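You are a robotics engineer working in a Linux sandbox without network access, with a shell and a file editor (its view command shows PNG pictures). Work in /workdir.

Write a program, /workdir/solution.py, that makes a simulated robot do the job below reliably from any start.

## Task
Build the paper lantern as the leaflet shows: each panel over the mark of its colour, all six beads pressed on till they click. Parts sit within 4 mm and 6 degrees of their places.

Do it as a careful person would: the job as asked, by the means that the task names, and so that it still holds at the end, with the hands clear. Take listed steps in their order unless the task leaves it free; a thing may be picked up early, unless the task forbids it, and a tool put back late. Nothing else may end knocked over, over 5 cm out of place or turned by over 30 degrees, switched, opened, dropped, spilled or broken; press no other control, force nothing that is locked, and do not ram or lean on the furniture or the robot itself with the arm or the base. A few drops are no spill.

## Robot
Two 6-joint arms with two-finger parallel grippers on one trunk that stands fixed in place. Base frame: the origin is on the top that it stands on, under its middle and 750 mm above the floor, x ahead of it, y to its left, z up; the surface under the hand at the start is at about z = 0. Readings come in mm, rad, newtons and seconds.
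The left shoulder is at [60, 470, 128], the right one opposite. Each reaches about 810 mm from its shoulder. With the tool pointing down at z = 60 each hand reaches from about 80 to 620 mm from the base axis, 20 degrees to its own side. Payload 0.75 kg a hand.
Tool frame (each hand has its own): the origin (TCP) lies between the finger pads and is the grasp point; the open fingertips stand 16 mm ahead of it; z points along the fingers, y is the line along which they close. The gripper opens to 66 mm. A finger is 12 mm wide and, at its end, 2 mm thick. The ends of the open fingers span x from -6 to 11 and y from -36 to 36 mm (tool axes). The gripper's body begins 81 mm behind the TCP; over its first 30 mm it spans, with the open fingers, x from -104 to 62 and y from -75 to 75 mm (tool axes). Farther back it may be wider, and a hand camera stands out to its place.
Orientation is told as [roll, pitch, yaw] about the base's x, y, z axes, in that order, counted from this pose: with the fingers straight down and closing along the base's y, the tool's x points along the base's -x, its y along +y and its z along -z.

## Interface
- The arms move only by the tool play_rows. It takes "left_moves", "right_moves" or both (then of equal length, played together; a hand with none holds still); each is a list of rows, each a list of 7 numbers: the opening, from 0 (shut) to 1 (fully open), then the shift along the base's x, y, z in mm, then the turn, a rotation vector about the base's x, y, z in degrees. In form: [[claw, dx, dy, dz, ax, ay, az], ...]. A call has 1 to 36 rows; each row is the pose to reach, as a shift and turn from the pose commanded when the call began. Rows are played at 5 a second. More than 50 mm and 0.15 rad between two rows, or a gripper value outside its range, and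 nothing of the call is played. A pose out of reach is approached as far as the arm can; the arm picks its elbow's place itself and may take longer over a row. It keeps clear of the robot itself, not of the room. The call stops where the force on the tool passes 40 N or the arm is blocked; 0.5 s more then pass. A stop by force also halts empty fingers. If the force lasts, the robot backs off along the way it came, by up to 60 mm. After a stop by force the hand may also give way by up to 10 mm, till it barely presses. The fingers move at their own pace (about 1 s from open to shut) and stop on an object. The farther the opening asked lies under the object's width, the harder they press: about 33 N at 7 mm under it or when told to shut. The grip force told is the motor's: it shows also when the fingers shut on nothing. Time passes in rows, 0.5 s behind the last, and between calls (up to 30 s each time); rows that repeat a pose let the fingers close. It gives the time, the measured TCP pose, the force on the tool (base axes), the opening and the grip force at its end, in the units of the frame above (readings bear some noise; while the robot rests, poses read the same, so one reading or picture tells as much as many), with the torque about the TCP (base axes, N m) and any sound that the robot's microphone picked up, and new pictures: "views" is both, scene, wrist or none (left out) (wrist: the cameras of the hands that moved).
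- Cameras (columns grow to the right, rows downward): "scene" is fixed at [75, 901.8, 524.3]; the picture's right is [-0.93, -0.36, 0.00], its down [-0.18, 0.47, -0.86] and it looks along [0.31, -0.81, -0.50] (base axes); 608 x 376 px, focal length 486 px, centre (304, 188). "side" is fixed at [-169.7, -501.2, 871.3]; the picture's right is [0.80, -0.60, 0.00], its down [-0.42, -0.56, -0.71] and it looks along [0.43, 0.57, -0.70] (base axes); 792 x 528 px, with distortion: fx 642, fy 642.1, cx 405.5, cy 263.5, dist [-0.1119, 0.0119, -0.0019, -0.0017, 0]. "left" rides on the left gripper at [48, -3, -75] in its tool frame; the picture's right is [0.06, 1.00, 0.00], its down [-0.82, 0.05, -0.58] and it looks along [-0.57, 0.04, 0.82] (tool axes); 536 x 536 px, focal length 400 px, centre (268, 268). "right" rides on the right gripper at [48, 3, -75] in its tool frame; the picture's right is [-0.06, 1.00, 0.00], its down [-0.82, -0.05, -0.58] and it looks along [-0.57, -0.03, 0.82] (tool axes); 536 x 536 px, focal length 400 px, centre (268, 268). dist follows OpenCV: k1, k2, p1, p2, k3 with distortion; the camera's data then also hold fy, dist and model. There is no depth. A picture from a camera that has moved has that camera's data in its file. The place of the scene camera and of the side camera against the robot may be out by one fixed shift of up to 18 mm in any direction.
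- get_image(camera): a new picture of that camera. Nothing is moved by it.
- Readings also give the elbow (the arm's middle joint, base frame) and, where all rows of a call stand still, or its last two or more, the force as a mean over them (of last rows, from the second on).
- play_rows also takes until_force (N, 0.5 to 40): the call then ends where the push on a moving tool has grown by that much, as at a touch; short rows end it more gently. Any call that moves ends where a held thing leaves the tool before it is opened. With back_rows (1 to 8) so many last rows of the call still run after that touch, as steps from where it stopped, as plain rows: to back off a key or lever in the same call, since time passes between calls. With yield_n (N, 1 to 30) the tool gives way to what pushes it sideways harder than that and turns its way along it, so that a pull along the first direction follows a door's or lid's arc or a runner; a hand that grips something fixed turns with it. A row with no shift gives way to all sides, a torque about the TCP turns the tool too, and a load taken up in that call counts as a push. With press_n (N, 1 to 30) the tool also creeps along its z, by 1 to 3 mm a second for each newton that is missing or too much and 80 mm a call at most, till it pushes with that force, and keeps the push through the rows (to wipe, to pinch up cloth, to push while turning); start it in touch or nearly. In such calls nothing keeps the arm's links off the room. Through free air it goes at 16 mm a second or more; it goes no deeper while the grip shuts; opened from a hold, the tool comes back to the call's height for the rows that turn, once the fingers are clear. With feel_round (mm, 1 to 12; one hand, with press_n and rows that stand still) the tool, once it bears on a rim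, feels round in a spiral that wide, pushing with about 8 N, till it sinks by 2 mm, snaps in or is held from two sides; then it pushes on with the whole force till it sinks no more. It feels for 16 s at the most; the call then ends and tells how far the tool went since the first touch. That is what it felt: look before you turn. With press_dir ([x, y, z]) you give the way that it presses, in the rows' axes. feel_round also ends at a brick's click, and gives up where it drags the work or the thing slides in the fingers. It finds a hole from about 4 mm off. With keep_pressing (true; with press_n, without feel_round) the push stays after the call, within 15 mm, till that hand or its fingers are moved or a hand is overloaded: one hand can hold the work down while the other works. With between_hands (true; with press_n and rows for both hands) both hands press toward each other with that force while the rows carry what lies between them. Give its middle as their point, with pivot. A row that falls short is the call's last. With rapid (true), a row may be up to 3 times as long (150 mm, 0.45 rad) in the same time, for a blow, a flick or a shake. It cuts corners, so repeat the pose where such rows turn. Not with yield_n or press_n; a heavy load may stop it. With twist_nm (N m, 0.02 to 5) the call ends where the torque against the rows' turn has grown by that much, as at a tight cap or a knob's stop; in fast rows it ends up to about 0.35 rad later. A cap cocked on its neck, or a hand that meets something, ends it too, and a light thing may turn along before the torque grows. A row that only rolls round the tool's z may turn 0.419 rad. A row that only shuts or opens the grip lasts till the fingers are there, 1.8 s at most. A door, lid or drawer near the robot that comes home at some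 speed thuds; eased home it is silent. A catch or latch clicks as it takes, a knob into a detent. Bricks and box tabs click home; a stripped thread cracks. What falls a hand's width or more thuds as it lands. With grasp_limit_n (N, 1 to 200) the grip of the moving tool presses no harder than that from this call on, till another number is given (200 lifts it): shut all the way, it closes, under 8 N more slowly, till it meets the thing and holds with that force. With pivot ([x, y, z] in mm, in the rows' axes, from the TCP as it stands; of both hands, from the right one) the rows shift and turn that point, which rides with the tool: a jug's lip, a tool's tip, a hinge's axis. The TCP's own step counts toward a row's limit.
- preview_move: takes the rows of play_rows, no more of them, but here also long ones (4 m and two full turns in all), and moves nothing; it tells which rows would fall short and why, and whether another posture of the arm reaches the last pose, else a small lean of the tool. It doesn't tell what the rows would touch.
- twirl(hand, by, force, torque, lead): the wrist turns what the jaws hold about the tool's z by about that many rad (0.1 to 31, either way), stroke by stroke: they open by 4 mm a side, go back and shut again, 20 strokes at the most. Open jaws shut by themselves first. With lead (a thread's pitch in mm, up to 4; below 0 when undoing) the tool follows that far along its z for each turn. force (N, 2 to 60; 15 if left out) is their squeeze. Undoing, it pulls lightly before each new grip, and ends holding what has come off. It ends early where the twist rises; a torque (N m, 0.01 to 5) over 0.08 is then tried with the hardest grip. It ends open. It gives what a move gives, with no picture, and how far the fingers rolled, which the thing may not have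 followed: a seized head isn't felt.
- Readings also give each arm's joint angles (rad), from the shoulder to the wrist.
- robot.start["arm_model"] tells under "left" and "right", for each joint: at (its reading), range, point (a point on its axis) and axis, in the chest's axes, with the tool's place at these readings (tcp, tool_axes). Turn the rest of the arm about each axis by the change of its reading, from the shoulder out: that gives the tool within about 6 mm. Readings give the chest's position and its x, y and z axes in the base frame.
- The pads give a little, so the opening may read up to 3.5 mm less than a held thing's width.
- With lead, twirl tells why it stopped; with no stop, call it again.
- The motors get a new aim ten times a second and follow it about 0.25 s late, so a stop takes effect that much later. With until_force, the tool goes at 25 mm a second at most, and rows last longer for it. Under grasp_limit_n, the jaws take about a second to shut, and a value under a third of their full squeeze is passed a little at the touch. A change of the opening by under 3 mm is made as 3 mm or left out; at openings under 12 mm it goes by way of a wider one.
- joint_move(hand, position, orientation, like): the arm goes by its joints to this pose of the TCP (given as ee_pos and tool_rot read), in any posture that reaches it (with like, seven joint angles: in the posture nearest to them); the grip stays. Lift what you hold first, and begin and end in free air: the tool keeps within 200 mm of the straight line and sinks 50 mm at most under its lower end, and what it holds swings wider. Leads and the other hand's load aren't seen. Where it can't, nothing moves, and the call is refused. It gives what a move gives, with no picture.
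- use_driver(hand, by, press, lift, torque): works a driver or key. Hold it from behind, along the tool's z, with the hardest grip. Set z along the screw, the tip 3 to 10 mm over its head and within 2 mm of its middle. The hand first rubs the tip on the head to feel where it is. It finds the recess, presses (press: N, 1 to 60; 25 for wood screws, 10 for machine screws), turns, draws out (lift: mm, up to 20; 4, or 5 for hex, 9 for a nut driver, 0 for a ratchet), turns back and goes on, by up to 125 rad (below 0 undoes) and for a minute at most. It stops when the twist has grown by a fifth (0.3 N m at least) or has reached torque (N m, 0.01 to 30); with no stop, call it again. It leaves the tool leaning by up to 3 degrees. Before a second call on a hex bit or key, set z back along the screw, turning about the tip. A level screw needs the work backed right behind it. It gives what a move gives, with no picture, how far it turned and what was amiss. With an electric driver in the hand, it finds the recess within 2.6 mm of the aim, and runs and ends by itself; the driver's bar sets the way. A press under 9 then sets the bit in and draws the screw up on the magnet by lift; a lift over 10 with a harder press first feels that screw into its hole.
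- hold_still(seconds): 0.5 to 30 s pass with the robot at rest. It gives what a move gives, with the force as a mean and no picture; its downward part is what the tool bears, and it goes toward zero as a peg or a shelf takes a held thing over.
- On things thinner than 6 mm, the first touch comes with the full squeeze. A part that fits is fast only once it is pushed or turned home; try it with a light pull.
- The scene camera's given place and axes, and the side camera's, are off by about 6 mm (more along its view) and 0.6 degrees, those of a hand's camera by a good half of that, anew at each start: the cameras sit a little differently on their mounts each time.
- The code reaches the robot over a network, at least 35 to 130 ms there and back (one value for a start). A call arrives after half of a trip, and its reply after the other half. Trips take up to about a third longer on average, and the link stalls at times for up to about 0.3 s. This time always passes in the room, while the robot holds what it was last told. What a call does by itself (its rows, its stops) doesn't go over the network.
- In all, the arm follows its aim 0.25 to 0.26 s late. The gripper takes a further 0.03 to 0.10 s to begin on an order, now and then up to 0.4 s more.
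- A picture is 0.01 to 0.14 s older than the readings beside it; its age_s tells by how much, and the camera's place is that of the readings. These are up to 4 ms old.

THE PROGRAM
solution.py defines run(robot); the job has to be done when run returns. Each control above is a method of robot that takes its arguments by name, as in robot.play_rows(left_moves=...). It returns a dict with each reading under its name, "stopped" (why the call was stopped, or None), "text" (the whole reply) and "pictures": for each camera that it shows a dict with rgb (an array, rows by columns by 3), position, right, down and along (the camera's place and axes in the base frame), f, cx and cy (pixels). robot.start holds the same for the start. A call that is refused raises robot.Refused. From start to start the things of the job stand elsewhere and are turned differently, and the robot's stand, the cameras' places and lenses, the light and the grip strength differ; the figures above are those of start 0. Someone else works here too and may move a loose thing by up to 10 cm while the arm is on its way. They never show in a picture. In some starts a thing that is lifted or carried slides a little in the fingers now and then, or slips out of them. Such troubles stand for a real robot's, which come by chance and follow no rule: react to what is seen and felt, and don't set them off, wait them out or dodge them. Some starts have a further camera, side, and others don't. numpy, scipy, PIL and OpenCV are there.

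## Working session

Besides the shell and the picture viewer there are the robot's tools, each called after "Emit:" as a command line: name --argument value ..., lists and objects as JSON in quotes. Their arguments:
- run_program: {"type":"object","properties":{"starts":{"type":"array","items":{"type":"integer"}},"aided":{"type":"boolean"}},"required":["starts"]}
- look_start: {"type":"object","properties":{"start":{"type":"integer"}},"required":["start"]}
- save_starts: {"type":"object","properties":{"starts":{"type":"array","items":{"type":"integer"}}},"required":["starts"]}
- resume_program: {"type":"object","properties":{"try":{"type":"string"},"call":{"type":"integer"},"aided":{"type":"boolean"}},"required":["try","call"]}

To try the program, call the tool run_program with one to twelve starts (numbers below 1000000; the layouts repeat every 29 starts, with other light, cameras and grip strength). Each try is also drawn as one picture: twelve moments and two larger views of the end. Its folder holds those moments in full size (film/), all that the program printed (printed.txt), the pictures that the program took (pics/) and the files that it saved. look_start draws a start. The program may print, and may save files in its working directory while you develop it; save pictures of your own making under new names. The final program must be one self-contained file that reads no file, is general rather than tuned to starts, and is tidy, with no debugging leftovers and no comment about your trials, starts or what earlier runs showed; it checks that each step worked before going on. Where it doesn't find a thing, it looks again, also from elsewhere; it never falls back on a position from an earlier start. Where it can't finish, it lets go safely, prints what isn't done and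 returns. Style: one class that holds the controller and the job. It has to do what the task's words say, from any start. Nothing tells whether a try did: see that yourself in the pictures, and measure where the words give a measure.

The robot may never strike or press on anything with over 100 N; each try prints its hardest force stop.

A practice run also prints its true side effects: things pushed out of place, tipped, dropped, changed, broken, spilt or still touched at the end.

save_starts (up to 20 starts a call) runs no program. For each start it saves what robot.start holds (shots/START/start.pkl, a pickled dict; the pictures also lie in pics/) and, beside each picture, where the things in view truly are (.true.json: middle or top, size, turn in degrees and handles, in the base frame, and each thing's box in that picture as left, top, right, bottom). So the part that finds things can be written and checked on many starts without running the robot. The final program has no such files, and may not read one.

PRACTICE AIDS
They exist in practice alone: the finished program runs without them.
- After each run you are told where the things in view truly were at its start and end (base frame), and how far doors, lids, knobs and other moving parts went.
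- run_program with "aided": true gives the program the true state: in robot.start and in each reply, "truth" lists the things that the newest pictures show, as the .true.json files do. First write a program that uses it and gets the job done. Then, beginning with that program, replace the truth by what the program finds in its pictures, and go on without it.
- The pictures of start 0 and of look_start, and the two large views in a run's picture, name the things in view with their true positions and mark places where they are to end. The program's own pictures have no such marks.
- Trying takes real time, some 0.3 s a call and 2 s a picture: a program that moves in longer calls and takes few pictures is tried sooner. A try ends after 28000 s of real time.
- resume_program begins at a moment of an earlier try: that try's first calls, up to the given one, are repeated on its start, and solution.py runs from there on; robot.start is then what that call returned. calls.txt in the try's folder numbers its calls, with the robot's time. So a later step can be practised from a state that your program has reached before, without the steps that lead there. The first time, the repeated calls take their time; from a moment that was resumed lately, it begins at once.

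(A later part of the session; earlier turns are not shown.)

View /workdir/v/a.png

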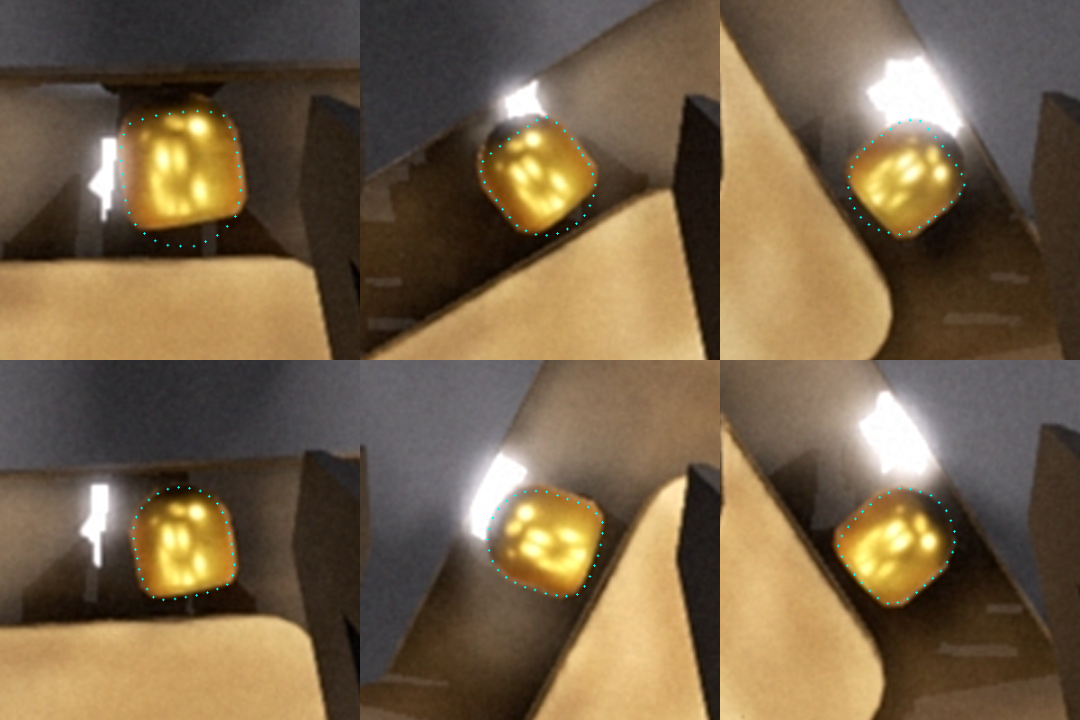

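```bash
cd /workdir; ls; wc -l src/*.py; cat src/a_head.py
```

```text
__pycache__
aimerr.py
build.py
cal1.py
cal2.py
cal3.py
dev.py
devrun.py
e30.py
e31.py
ed.py
fake.py
lantern.py
lg.sh
o1.txt
o2.txt
pics
runs
shots
solution.py
src
src_v1
src_v2
src_v3
start0
t1.py
t10.py
t11.py
t2.py
t20.py
t21.py
t22.py
t23.py
t24.py
t25.py
t26.py
t3.py
t4.py
t5.py
t6.py
t7.py
t8.py
t9.py
tr.py
v
wrapper.py
  241 src/a_head.py
  408 src/b_vision.py
  519 src/c_control.py
  147 src/d_find.py
  256 src/e_hand.py
  252 src/f_job.py
    4 src/z_tail.py
 1827 total
"""Builds the paper lantern: posts, candle, roof, beads, then the red, yellow and green panels."""
import functools
import itertools
import re
from types import SimpleNamespace as Record

import cv2
import numpy as np
from scipy.sparse.csgraph import dijkstra
from scipy.spatial import ConvexHull
from scipy.spatial.distance import cdist
from scipy.spatial.transform import Rotation

JOINTS = [0, 1, 3, 4, 5, 6]
UP = np.array([0.0, 0.0, 1.0])
OPENING = 66.0
BAND = np.array([4.0, 10.0, 8.0, 3.5, 3.5, 4.0]) / 1000    # half the dead band of each joint, rad
SAG = np.array([6.0, 20.0, 28.0, 8.0, 16.0, 8.0]) / 1000    # the most that each joint hangs off its command, rad
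REACH = np.array([400.0, 450.0, 400.0, 200.0, 250.0, 120.0])    # about how far each joint swings the hand, mm / rad
STIFFNESS = np.array([43.0, 265.0, 227.0, 10.4, 37.0, 10.4]) * 1000    # of each joint, N mm / rad
FINGER = np.array([(7.5, -0.5, 17), (7.5, 3.5, 17), (-7, -0.5, 17), (19, 22, -30), (17, 70, -45),
                   (-15, 70, -55), (-33, 4, -55)])    # what hides the hand camera's view
AREAS = {"left": (250, 900), "middle": (20, 250), "right": (-900, 20)}    # strips of the table, by y

# The kit, in mm. A part's frame has its origin under its middle; a hexagon has a corner on x.
BASE_TOP = 32.0
POST_CIRCLE = 82.0
SLOT_APOTHEM = 71.0
ROOF_THICK = 8.0
BOARD_TOP = 8.0
HOLE_FLOOR = 8.0
POST_SHOULDER = 143.5

# For each kind: its width in the grip, the fingers' gap around it, the height of its middle, the height
# over its seat at which the seat takes it, and the height up to which the way down is narrow.
KINDS = {"post": Record(width=12.0, spread=34.0, middle=82.0, engage=24.0, above=44.0),
         "candle": Record(width=37.8, spread=54.0, middle=24.0, engage=8.0, above=90.0),
         "roof": Record(width=26.0, spread=48.0, middle=8.0, engage=20.5, above=45.0),
         "bead": Record(width=17.8, spread=27.0, middle=9.0, engage=12.5, above=40.0),
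         "panel": Record(width=12.0, spread=26.0, middle=76.0, engage=138.0, above=0.0)}
ALL_ROUND = np.radians(np.arange(0, 360, 15))

# Colour weights that are higher inside a feature than around it.
TINT = {"red": (1.0, -0.6, -0.4), "yellow": (0.3, 0.7, -0.8), "green": (-0.6, 1.0, -0.2),
        "gold": (0.55, 0.1, -1.0), "dark": (-0.4, -0.3, -0.3), "any": (0.0, 0.0, 0.0)}


# ---------------------------------------------------------------- geometry

def pose(rot=None, pos=(0, 0, 0)):
    out = np.eye(4)
    out[:3, 3] = pos
    if rot is not None:
        out[:3, :3] = rot
    return out


def rotation(vector):
    return cv2.Rodrigues(np.asarray(vector, float))[0]


def rotvec(rot):
    return Rotation.from_matrix(rot[:3, :3]).as_rotvec()


def yawed(angle, pos=(0, 0, 0)):
    return pose(rotation(UP * angle), pos)


def yaw_of(frame):
    return np.arctan2(frame[1, 0], frame[0, 0])


def inverse(frame):
    return pose(frame[:3, :3].T, -frame[:3, :3].T @ frame[:3, 3])


def apply(frame, points):
    return np.asarray(points, float) @ frame[:3, :3].T + frame[:3, 3]


def shifted(frame, shift):
    return pose(frame[:3, :3], frame[:3, 3] + shift)


def raised(frame, height):
    return shifted(frame, UP * height)


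def backed(frame, distance):
    """The tool's pose drawn back along its fingers."""
    return shifted(frame, -distance * frame[:3, 2])


def nudged(frame, step):
    """The frame turned about its own origin by step[:3] and shifted by step[3:]."""
    return pose(rotation(step[:3]) @ frame[:3, :3], frame[:3, 3] + step[3:])


def gap(start, end):
    """The step that nudges start into end."""
    return np.r_[rotvec(end[:3, :3] @ start[:3, :3].T), end[:3, 3] - start[:3, 3]]


def apart(first, second):
    return np.linalg.norm(first[:3, 3] - second[:3, 3])


def unit(vectors):
    return vectors / np.maximum(np.linalg.norm(vectors, axis=-1, keepdims=True), 1e-9)


def wrap(angle, period=2 * np.pi):
    return (angle + period / 2) % period - period / 2


def level(angle):
    return np.array([np.cos(angle), np.sin(angle), 0.0])


def tool_pose(pos, heading, lean=0.0, roll=0.0):
    """Fingers down, then leaning out along the heading; at roll 0 the camera is behind them."""
    rot = rotation(UP * heading) @ rotation([0, -lean, 0]) @ np.diag([-1.0, 1.0, -1.0])
    return pose(rot @ rotation(UP * roll), pos)


def pointing(axis, pos):
    """The frame at pos with its z along the axis and its y level."""
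    return yawed(np.arctan2(axis[1], axis[0]), pos) @ pose(rotation((0, np.arccos(np.clip(axis[2], -1, 1)), 0)))


def all_round(frame):
    """The frame turned to all sides about the z axis that it is given in."""
    return [yawed(turn) @ frame for turn in ALL_ROUND]


def tilt_of(frame):
    return np.degrees(np.arccos(np.clip(frame[2, 2], -1, 1)))


def lever(point, origin):
    """Maps a (turn, shift) step about origin to the same step about point."""
    out = np.eye(6)
    out[3:, :3] = np.cross(np.eye(3), point - origin).T
    return out


# ---------------------------------------------------------------- shapes
# A shape is a list of convex pieces, each a cloud of points in the part's frame.

def turned(*profile):
    """A solid of revolution with these (radius, height) corners."""
    spokes = np.array([level(a) for a in np.arange(48) * np.pi / 24])
    return np.vstack([radius * spokes + height * UP for radius, height in profile])


def block(half_x, half_y, low, high):
    return np.array(list(itertools.product((-half_x, half_x), (-half_y, half_y), (low, high))), float)


def hexagon(apothem, low, high):
    return np.array([apothem / np.cos(np.pi / 6) * level(k * np.pi / 3) + z * UP
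                     for k in range(6) for z in (low, high)])


SHAPES = {
    "base": [hexagon(85, 0, BASE_TOP), turned((24.2, BASE_TOP), (24.2, 40))],
    "post": [turned((4.2, 0), (6, 2), (6, 143.5)), turned((3, 143.5), (3, 160), (1.2, 164))],
    "cup": [turned((11, 0), (11, 20))],
    "candle": [turned((18, 0), (19, 0.9), (19.1, 48.1), (18.2, 49.6)),
               turned((2.1, 46), (4, 52.4), (3.8, 57.8), (0.7, 68))],
    "roof": [hexagon(84.8, 0, ROOF_THICK), turned((13, 20), (13, 39), (8, 44))],
    "bead": [turned((7.5, 0), (8.6, 2.4), (8.9, 6), (8.9, 9), (8.7, 12.2), (7.5, 15.2), (5.5, 17.2), (3, 18.5),
                    (0.5, 19))],
    "panel": [block(2.5, 30.5, 0, 138), block(6, 28, 138, 152)],
    "rack": [block(9, 36, 0, 25)],
    "board": [block(155, 110, 0, BOARD_TOP)],
    "foot": [turned((105, 0), (105, 12)), turned((68, 12), (68, 90)), turned((55, 90), (55, 190))],
    "pole": [turned((50, -200), (50, 400))]}
LOOSE = (1.0, 1.0, 1.0, 99, 99, 99)


def distance(shape, frame, points):
    """How far each point is from the round or boxed bounds of the shape's pieces."""
    local, nearest = apply(inverse(frame), points), np.inf
    for piece in shape:
        low, high = piece.min(0), piece.max(0)
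        outside = np.maximum(local - high, low - local)
        if len(piece) > 8:
            outside[..., 0] = np.linalg.norm(local[..., :2], axis=-1) - high[0]
            outside = outside[..., ::2]
        nearest = np.minimum(nearest, np.linalg.norm(np.maximum(outside, 0), axis=-1)
                             + np.minimum(outside.max(-1), 0))
    return nearest


@functools.lru_cache
def hand_balls(opening):
    """Balls (x, y, z, radius) in the tool frame that fill the hand."""
    balls = [(52, 0, -80, 15), (30, 0, -82, 12), (-40, 0, -122, 20), (-64, 0, -117, 26), (-83, 0, -110, 26)]
    balls += [(0, 0, z, 31) for z in range(-110, -215, -25)]
    balls += [(x, y, -80, 13) for x in (-6, 6) for y in np.linspace(-64, 64, 9)]
    for z, half_width, thick in ((14.5, 6.5, 3), (10, 8, 5), (4, 10, 7.5), (-4, 13, 11), (-15, 17, 16),
                                 (-28, 22, 21), (-43, 28, 26), (-58, 22, 22)):
        radius = thick / 2
        balls += [(k * (half_width - radius), side * (opening / 2 + radius), z, radius)
                  for k in (-1, 0, 1) for side in (-1, 1)]
    return np.array(balls, float)


def placed_balls(balls, frame):
    return np.c_[apply(frame, balls[:, :3]), balls[:, 3]]


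def skin(shape):
    """Small balls all over a shape."""
    points = np.vstack([np.linspace(first, second, int(np.linalg.norm(second - first) / 12) + 2)
                        for piece in shape
                        for first, second in itertools.combinations(piece[::6 if len(piece) > 12 else 1], 2)])
    cells = np.unique(np.floor(points / 13), axis=0, return_index=True)[1]
    return np.c_[points[cells], np.full(len(cells), 1.0)]


SKINS = {kind: skin(SHAPES[kind]) for kind in ("post", "candle", "roof", "bead", "panel")}
PLANES = {kind: [np.unique(ConvexHull(piece[::4 if len(piece) > 12 else 1]).equations.round(3), axis=0)
                 for piece in shape] for kind, shape in SHAPES.items()}
BOUNDS = {kind: (UP * shape[-1][:, 2].max() / 2,
                 np.linalg.norm(np.vstack(shape) - UP * shape[-1][:, 2].max() / 2, axis=1).max() + 1)
          for kind, shape in SHAPES.items()}


def covered(kind, frame, eye, points):
    """Which points a part hides from an eye."""
    eye, points = apply(inverse(frame), eye), apply(inverse(frame), points)
    rays = points - eye - 2.5 * unit(points - eye)
    hidden = np.zeros(len(points), bool)
    for planes in PLANES[kind]:
        rate = rays @ planes[:, :3].T + 1e-9
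        cross = (0.6 - planes[:, 3] - planes[:, :3] @ eye) / rate
        hidden |= np.where(rate < 0, cross, 0).max(1) < np.where(rate > 0, cross, 1).min(1).clip(max=1)
    return hidden
```

```bash
cd /workdir; cat src/b_vision.py
```

```text
# ---------------------------------------------------------------- edge models
# A model is an array with one row a point: place, outward normal, normal of its face, tint.

def edge_points(places, outward, face, tint):
    places = np.asarray(places, float)
    return np.hstack([places] + [np.broadcast_to(part, places.shape)
                                 for part in (outward, face, TINT[tint])])


def placed(model, frame):
    rot = frame[:3, :3].T
    return np.hstack([apply(frame, model[:, :3]), model[:, 3:6] @ rot, model[:, 6:9] @ rot,
                      model[:, 9:]])


def circle_edge(centre, radius, count, tint, outward=1, face=UP):
    spokes = np.array([level(a) for a in np.arange(count) * 2 * np.pi / count])
    return edge_points(centre + radius * spokes, outward * spokes, face, tint)


def box_edge(centre, along, across, corner, tint, spacing=5.0):
    """The outline of a rectangle with the two half sides given, leaving out its corners."""
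    face = unit(np.cross(along, across))
    sides = []
    for side, other in ((along, across), (across, along)):
        half = max(np.linalg.norm(side) - corner, 0.0)
        steps = np.linspace(-half, half, int(2 * half / spacing) + 2)[:, None] * unit(np.array(side))
        for sign in (1, -1):
            out = sign * np.array(other, float)
            sides.append(edge_points(centre + steps + out, unit(out), face, tint))
    return np.vstack(sides)


def hexagon_edge(height):
    rim = [(84.9, y, height) for y in np.linspace(-42, 42, 12)]
    return edge_points(rim, (1, 0, 0), UP, "any")


def outline(shape, eye, spacing=3.0, tint="any"):
    """The model of the outline that a shape shows to an eye."""
    ahead = unit(shape[0].mean(0) - eye)
    across = np.linalg.svd(ahead[None])[2][1:]

    def flat(points):
        return (1000 * (points - eye) @ across.T / ((points - eye) @ ahead)[:, None]).astype(np.float32)

    rims = [piece[cv2.convexHull(flat(piece), returnPoints=False)[:, 0]] for piece in shape]
    parts = []
    for k, rim in enumerate(rims):
        sides = np.roll(rim, -1, axis=0) - rim
        ends = np.cumsum(np.linalg.norm(np.cross(sides, unit(rim - eye)), axis=1) + 1e-9)
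        steps = np.arange(spacing / 2, ends[-1], spacing)
        side = np.searchsorted(ends, steps)
        share = 1 - (ends[side] - steps) / np.diff(np.r_[0, ends])[side]
        places = rim[side] + sides[side] * share[:, None]
        face = unit(eye - places)
        outward = unit(np.cross(sides[side], face))
        outward *= np.sign(((places - rim.mean(0)) * outward).sum(1))[:, None]
        shown = np.ones(len(places), bool)
        for other in rims[:k] + rims[k + 1:]:
            shown &= ~within(flat(other), flat(places + 0.5 * outward))
        parts.append(edge_points(places, outward, face, tint)[shown])
    return np.vstack(parts)


def within(polygon, points, margin=0.0):
    """Which points lie in a convex polygon, or within the margin of it."""
    sides = np.roll(polygon, -1, axis=0) - polygon
    inward = unit(sides[:, ::-1] * (1, -1))
    inward *= np.sign(((polygon.mean(0) - polygon) * inward).sum(1))[:, None]
    return (points @ inward.T - (polygon * inward).sum(1) >= -margin).all(1)


def post_model(eye):
    """The outlines of the post and its pin, densest at their ends."""
    body, pin = outline(SHAPES["post"], eye, 0.7), outline(SHAPES["post"][1:], eye, 0.7)
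    model = np.vstack([body[body[:, 2] < 143.6], pin[(pin[:, 2] > 144) | (eye[2] > 150)]])
    at_end = np.abs(model[:, 2:3] - (0, POST_SHOULDER, 162)).min(1) < 2.5
    return np.vstack([model[at_end | (np.arange(len(model)) % 5 == 0)], circle_edge(164 * UP, 1.3, 10, "any")])


def bead_model(eye):
    return outline(SHAPES["bead"], eye, 1.0, "gold")


def candle_model(eye):
    flame = outline(SHAPES["candle"][1:], eye, 1.5, "gold")
    return np.vstack([outline(SHAPES["candle"][:1], eye, 2.5), flame[(flame[:, 2] > 50) | (eye[2] > 90)],
                      circle_edge(49.6 * UP, 15.8, 30, "dark")])


def panel_model(colour, eye):
    """The outline, the top of the tab and the frame that is printed on the faces."""
    ink = "green" if colour == "red" else "red"
    face = (np.sign(eye[0]) * 2.5, 0, 69.5)
    frame = [box_edge(face, (0, np.sign(eye[0]) * (26 + side), 0), (0, 0, 55 + side), 3, ink, 6) for side in (1, -1)]
    frame[1][:, 3:6] *= -1
    return np.vstack([outline(SHAPES["panel"], eye, 4), box_edge(151.8 * UP, (5.8, 0, 0), (0, 27.8, 0), 2, "any", 3),
                      *frame])


def side_angle(side):
    return np.pi / 6 + side * np.pi / 3


def base_marks(colours):
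    return np.vstack([placed(box_edge((53, 0, BASE_TOP), (8.15, 0, 0), (0, 22.2, 0), 5, colour),
                             yawed(side_angle(side))) for side, colour in enumerate(colours)])


@functools.lru_cache
def base_model(colours):
    parts = [base_marks(colours), circle_edge((0, 0, 39.6), 24.2, 36, "yellow")]
    for side, colour in enumerate(colours):
        wall = [box_edge((85.2, 0, 19.8), (0, 25.3, 0), (0, 0, 7.45), 3, colour),
                box_edge((72.3, 0, BASE_TOP), (5.55, 0, 0), (0, 31.25, 0), 4, "dark", 7),
                hexagon_edge(BASE_TOP)]
        parts.append(placed(np.vstack(wall), yawed(side_angle(side))))
        parts.append(circle_edge(POST_CIRCLE * level(side * np.pi / 3) + BASE_TOP * UP, 7.9, 16, "dark"))
    return np.vstack(parts)


def frame_model(colours, posts, eye):
    """The base with the posts that stand in it at these poses."""
    shown = [placed(outline(SHAPES["post"], apply(inverse(post), eye), 5), post) for post in posts]
    return np.vstack([base_model(tuple(colours))] + [model[model[:, 2] > BASE_TOP + 2] for model in shown])


def roof_circles():
    return np.vstack([circle_edge(ROOF_THICK * UP, 53.7, 48, "yellow"),
                      circle_edge(ROOF_THICK * UP, 45.7, 48, "yellow", -1)])


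def roof_model():
    parts = [roof_circles()]
    for side in range(6):
        wall = [box_edge((SLOT_APOTHEM, 0, ROOF_THICK), (4.35, 0, 0), (0, 31.3, 0), 3, "dark", 5),
                hexagon_edge(ROOF_THICK)]
        parts.append(placed(np.vstack(wall), yawed(side_angle(side))))
        parts.append(circle_edge(POST_CIRCLE * level(side * np.pi / 3) + ROOF_THICK * UP, 3.5, 8, "dark"))
    return np.vstack(parts)


MODELS = {"post": post_model, "candle": candle_model, "bead": bead_model, "roof": roof_model(),
          "board": box_edge(BOARD_TOP * UP, (155, 0, 0), (0, 110, 0), 14, "any", 8)}


# ---------------------------------------------------------------- pictures
# A view is a dict: rgb, soft (smoothed), cam (the camera's pose), f, middle (pixel), hand, q.

def project(view, points):
    local = apply(inverse(view["cam"]), points)
    return local[..., :2] / np.maximum(local[..., 2:], 1e-3) * view["f"] + view["middle"]


def sight(view, pixels):
    """Unit lines of sight through these pixels."""
    flat = (np.asarray(pixels, float) - view["middle"]) / view["f"]
    return unit(np.concatenate([flat, np.ones_like(flat[..., :1])], -1) @ view["cam"][:3, :3].T)


def on_level(view, pixels, height):
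    rays, eye = sight(view, pixels), view["cam"][:3, 3]
    return eye + rays * (height - eye[2]) / np.minimum(rays[..., 2:], -1e-3)


def sample(image, pixels):
    pixels = pixels.astype(np.float32)
    return cv2.remap(image, pixels[..., 0], pixels[..., 1], cv2.INTER_LINEAR,
                     borderMode=cv2.BORDER_REPLICATE)


def in_sight(view, pixels):
    """Which pixels lie in the picture and clear of the fingers."""
    columns, rows = np.moveaxis(np.clip(pixels + 0.5, 0, np.array(view["free"].shape[::-1]) - 1).astype(int), -1, 0)
    return view["free"][rows, columns] > 0


def find_edges(view, model, reach):
    """Looks across each visible model point for its edge, up to reach pixels away.

    Gives the points that were looked for, the edges' normals in the picture, how far along these
    the edges lie, and which were found."""
    facing = (unit(view["cam"][:3, 3] - model[:, :3]) * model[:, 6:9]).sum(1) > 0.22
    model = model[facing & in_sight(view, project(view, model[:, :3]))]
    if not len(model):
        return np.zeros((0, 3)), np.zeros((0, 2)), np.zeros(0), np.zeros(0, bool)
    points, tint = model[:, :3], model[:, 9:]
    pixels = project(view, points)
    along = unit(project(view, points + 0.1 * np.cross(model[:, 6:9], model[:, 3:6])) - pixels)
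    normal = along[:, ::-1] * (1, -1)
    normal *= np.sign(((project(view, points + 0.1 * model[:, 3:6]) - pixels) * normal).sum(1))[:, None]
    steps = np.arange(-reach - 1.5, reach + 1.6, 0.5)
    across = pixels[:, None] + steps[:, None] * normal[:, None]
    profile = sum(sample(view["soft"], across + k * along[:, None]) for k in (-1, 0, 1)) / 3
    change = profile[:, :-2] - profile[:, 2:]
    slope = np.where(tint.any(1)[:, None], (change * tint[:, None]).sum(2),
                     0.6 * np.linalg.norm(change, axis=2))
    steps = steps[1:-1]
    best = (slope * np.exp(-0.5 * (steps / reach) ** 2))[:, 1:-1].argmax(1) + 1
    before, peak, after = (slope[np.arange(len(best)), best + k] for k in (-1, 0, 1))
    offset = steps[best] + 0.5 * np.clip(0.5 * (before - after)
                                         / np.minimum(before - 2 * peak + after, -1e-6), -1, 1)
    return points, normal, offset, (peak > 4) & (peak >= before) & (peak >= after)


def fit_pose(views, shape, frame, reaches, slack, hidden=None, about=None):
    """Fits a part's pose to the edges in the views, each of which may be a little off the others.

    slack says how far each of turn and shift may be from the pose given (about another frame, if given);
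    hidden(view, points) marks covered points. Gives the pose, how many points were looked for, how many
    and what share of them fit, and the information."""
    first, drifts = frame, np.zeros((len(views), 2))
    play = [0.5 * view["f"] / np.linalg.norm(view["cam"][:3, 3] - frame[:3, 3]) for view in views]
    prior = np.diag(1 / np.square(np.r_[slack, np.repeat(play, 2) * (1 if len(views) > 1 else 1e-3)]))
    if about is not None:
        change = np.kron(np.eye(2), about[:3, :3].T) @ lever(about[:3, 3], frame[:3, 3])
        prior[:6, :6] = change.T @ prior[:6, :6] @ change
    for reach in reaches:
        rows, offsets, looked = [], [], 0
        for k, view in enumerate(views):
            model = seen_from(view, shape, frame)
            if hidden:
                model = model[~hidden(view, model[:, :3])]
            points, normal, offset, found = find_edges({**view, "middle": view["middle"] + drifts[k]},
                                                       model, reach)
            looked += len(points)
            points, normal = points[found], normal[found]
            local = apply(inverse(view["cam"]), points)
            pull = np.c_[normal, -(normal * local[:, :2]).sum(1) / local[:, 2]] * view["f"] / local[:, 2:]
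            pull = pull @ view["cam"][:3, :3].T
            rows.append(np.c_[np.cross(points - frame[:3, 3], pull), pull,
                              np.kron(np.eye(len(views))[k], normal)])
            offsets.append(offset[found])
        rows, offsets, step = np.vstack(rows), np.concatenate(offsets), np.zeros(len(prior))
        for scale in (reach, reach / 2, reach / 4, reach / 5, reach / 5):
            weight = 1 / (1 + ((offsets - rows @ step) / scale) ** 2) / max(1.0, reach / 2) ** 2
            information = rows.T @ (rows * weight[:, None])
            step = np.linalg.solve(information + prior, rows.T @ (weight * offsets)
                                   - prior @ np.r_[gap(first, frame), drifts.ravel()])
        frame, drifts = nudged(frame, step[:6]), drifts + step[6:].reshape(-1, 2)
    good = np.exp(-np.square((offsets - rows @ step) / max(0.9, 0.7 * np.mean(play)))).sum()
    return Record(frame=frame, looked=looked, good=good, share=good / max(looked, 1), information=information[:6, :6])


def edge_maps(view):
    """For eight directions, how surely an edge runs across that direction near each pixel."""
    if "edges" not in view:
        dx, dy = (cv2.Sobel(view["soft"], -1, *order, scale=1 / 8) for order in ((1, 0), (0, 1)))
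        maps = []
        for x, y, _ in map(level, np.arange(8) * np.pi / 8):
            rise = np.linalg.norm(x * dx + y * dy, axis=2) - 2 * np.linalg.norm(y * dx - x * dy, axis=2)
            maps.append(cv2.dilate(np.clip(rise / 10, 0, 1).astype(np.float32), np.ones((3, 3))))
        view["edges"] = np.where(view["free"] > 0, np.array(maps), np.nan)
    return view["edges"]


def seen_from(view, shape, frame):
    """The model in its place; shape is a model, or gives one for an eye in the part's frame."""
    return placed(shape(apply(inverse(frame), view["cam"][:3, 3])) if callable(shape) else shape, frame)


def match(views, shape, frame, shifts):
    """How well the views show a model's edges at each of these small shifts from a pose."""
    scores = []
    for view in views:
        model = seen_from(view, shape, frame)
        points = model[:, :3]
        along = project(view, points + 0.1 * np.cross(model[:, 6:9], model[:, 3:6])) - project(view, points)
        bins = np.round(np.arctan2(along[:, 0], -along[:, 1]) * 8 / np.pi).astype(int) % 8
        maps = edge_maps(view)
        pixels = np.clip(project(view, points + shifts[:, None]) + 0.5, 0, maps.shape[1] - 1).astype(int)
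        found = maps[bins, pixels[..., 1], pixels[..., 0]]
        scores.append((np.nansum(found, 1), np.isfinite(found).sum(1), np.full(len(shifts), len(points))))
    total, seen, count = np.sum(scores, 0)
    return total / np.maximum(seen, 0.6 * count)


def scan(views, shape, frame, extent, step=2.0):
    """The poses within the (x, y) extent of a pose at which a shape matches, the best first."""
    tile = np.arange(-20, 20, step)
    tile = np.array([(x, y, 0) for x in tile for y in tile])
    found = []
    for x, y in itertools.product(*(np.arange(-reach + 20, reach + 20, 40) for reach in extent)):
        middle = shifted(frame, (x, y, 0))
        scores = match(views, shape, middle, tile)
        for _ in range(2):
            best = scores.argmax()
            found.append((scores[best], shifted(middle, tile[best])))
            scores[np.linalg.norm(tile - tile[best], axis=1) < 14] = 0
    return sorted(found, key=lambda item: -item[0])


def colour_masks(view):
    hue, saturation, value = cv2.split(cv2.cvtColor(view["soft"] / 255, cv2.COLOR_RGB2HSV))
    return {"yellow": (hue > 42) & (hue < 75) & (saturation > 0.3) & (value > 0.55),
            "green": (hue > 100) & (hue < 175) & (saturation > 0.22) & (value > 0.3),
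            "red": (np.abs(wrap(hue, 360)) < 16) & (saturation > 0.45) & (value > 0.55)}


def find_base(view):
    """Guesses at the base's pose and its marks' colours from patches of the marks' size."""
    patches = []
    for colour, mask in colour_masks(view).items():
        mask = cv2.morphologyEx(mask.astype(np.uint8), cv2.MORPH_OPEN, np.ones((3, 3)))
        for outline in cv2.findContours(mask, cv2.RETR_LIST, cv2.CHAIN_APPROX_NONE)[0]:
            flat = on_level(view, outline[:, 0], BASE_TOP)[:, :2].astype(np.float32)
            centre, size, turn = cv2.minAreaRect(flat)
            if 30 < max(size) < 56 and 10 < min(size) < 24:
                patches.append((colour, np.array(centre), np.radians(turn + 90 * (size[0] > size[1]))))
    guesses = []
    for (_, centre, across), flip in itertools.product(patches, (0, np.pi)):
        marks = np.array([53 * level(across + flip + k * np.pi / 3)[:2] for k in range(6)])
        pairs = [(k, patch) for k in range(6) for patch in patches
                 if np.linalg.norm(centre - marks[0] + marks[k] - patch[1]) < 14]
        colours = {k % 3: patch[0] for k, patch in pairs}
        if len(set(colours.values())) == 2 and len(colours) == 2:
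            colours[3 - sum(colours)] = ({"red", "yellow", "green"} - set(colours.values())).pop()
        if len(pairs) >= 3 and len(set(colours.values())) == 3:
            middle = np.mean([patch[1] - marks[k] for k, patch in pairs], 0)
            guesses.append((len(pairs), yawed(across + flip - np.pi / 6, (*middle, 0)),
                            tuple(colours[k % 3] for k in range(6))))
    return [guess[1:] for guess in sorted(guesses, key=lambda guess: -guess[0])[:3]]


def find_roof(view, middle, extent):
    """Guesses at the roof's pose: its circles give the place, its slots the turn."""
    guesses = []
    for _, frame in scan([view], roof_circles()[::2], pose(None, middle), extent, 2.5)[:3]:
        turns = [frame @ yawed(angle) for angle in np.radians(np.arange(0, 60, 2))]
        guesses.append(max(turns, key=lambda turn: match([view], roof_model(), turn, np.zeros((1, 3)))[0]))
    return guesses


def find_panels(views, middle, extent):
    """Guesses at the poses and colours of upright panels, from the tops of their tabs."""
    top = box_edge(152 * UP, (6, 0, 0), (0, 28, 0), 2, "any", 6)
    found = [item for turn in np.radians(np.arange(0, 180, 5)) for item in scan(views, top, yawed(turn, middle), extent)]
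    masks, guesses = [colour_masks(view) for view in views], []
    for _, frame in sorted((item for item in found if item[0] > 0.76), key=lambda item: -item[0]):
        places = apply(frame, [(0, y, 152) for y in range(-24, 25, 6)])
        shares = {colour: np.mean([sample(mask[colour].astype(np.float32), project(view, places)[None])
                                   for view, mask in zip(views, masks)]) for colour in masks[0]}
        colour = max(shares, key=shares.get)
        if shares[colour] > 0.3 and all(apart(frame, guess[0]) > 8 for guess in guesses):
            guesses.append((frame, colour))
    return guesses


def likeness(view, kind):
    """How much each pixel has the gold of a bead or the white of the candle."""
    hue, saturation, value = cv2.split(cv2.cvtColor(view["soft"] / 255, cv2.COLOR_RGB2HSV))
    if kind == "bead":
        return (np.clip((saturation - 0.55) / 0.25, 0, 1) * np.clip((value - 0.2) / 0.2, 0, 1)
                * (np.abs(hue - 40) < 20)).astype(np.float32)
    return np.clip((0.3 - saturation) / 0.12, 0, 1) * np.clip((value - 0.55) / 0.3, 0, 1)


def spots(views, kind, middle, extent, radius, hidden):
    """Places level with middle that have the kind's colour over the radius and not around, the best first."""
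    grid = np.stack(np.meshgrid(*(np.arange(-reach, reach, radius / 6) for reach in extent), [0]), -1)
    grid = grid[:, :, 0] + middle
    spread = np.hypot(*np.mgrid[-12:13, -12:13])
    scores = []
    for view in views:
        pixels = project(view, grid)
        shown = in_sight(view, pixels)
        shown[shown] = ~hidden(view, grid[shown])
        shown, means = shown.astype(np.float32), []
        for ring in (spread < 5.5, (spread > 8.5) & (spread < 12)):
            total, weight = (cv2.filter2D(layer, -1, (ring / ring.sum()).astype(np.float32))
                             for layer in (sample(likeness(view, kind), pixels) * shown, shown))
            means.append(np.where(weight > 0.5, total / np.maximum(weight, 0.5), np.nan))
        scores.append(means[0] - means[1])
    score = np.nansum(scores, 0) / (np.isfinite(scores).sum(0) + 0.3)
    peaks = (score == cv2.dilate(score, np.ones((13, 13)))) & (score > 0.15)
    return sorted(zip(score[peaks], grid[peaks]), key=lambda spot: -spot[0])


def hole_evidence(views, frame):
    """From -1 to 1: whether a bead's hole is dark in the views that should show it."""
    votes = []
    for view in views:
        if unit(frame[:3, 3] - view["cam"][:3, 3]) @ frame[:3, 2] > 0.45:
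            places = np.vstack([UP, circle_edge((0, 0, 0), 6, 12, "any")[:, :3]])
            red = sample(view["soft"], project(view, apply(frame, places))[None])[0, :, 0]
            votes.append(np.clip((0.55 - red[0] / np.median(red[1:])) / 0.15, -1, 1))
    return np.mean(votes) if votes else 0.0


def meeting(views, kind, spot, radius):
    """Where the lines of sight to a patch of the kind's colour near the spot meet."""
    normal = np.diag([1e-3, 1e-3, 0.03])
    pull = normal @ spot
    for view in views:
        found = spots([view], kind, spot, (4 * radius, 4 * radius), radius, lambda _, grid: grid[:, 2] < 0)
        for _, place in [item for item in found if np.linalg.norm(item[1] - spot) < 1.7 * radius][:1]:
            ray = unit(place - view["cam"][:3, 3])
            across = np.eye(3) - np.outer(ray, ray)
            normal, pull = normal + across, pull + across @ place
    return np.linalg.solve(normal, pull)


def tipped_axes(*tilts):
    """Up, and for each (tilt, count) so many directions all round at that tilt."""
    return [UP] + [np.cos(tilt) * UP + np.sin(tilt) * level(k * 2 * np.pi / count)
                   for tilt, count in tilts for k in range(count)]
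```

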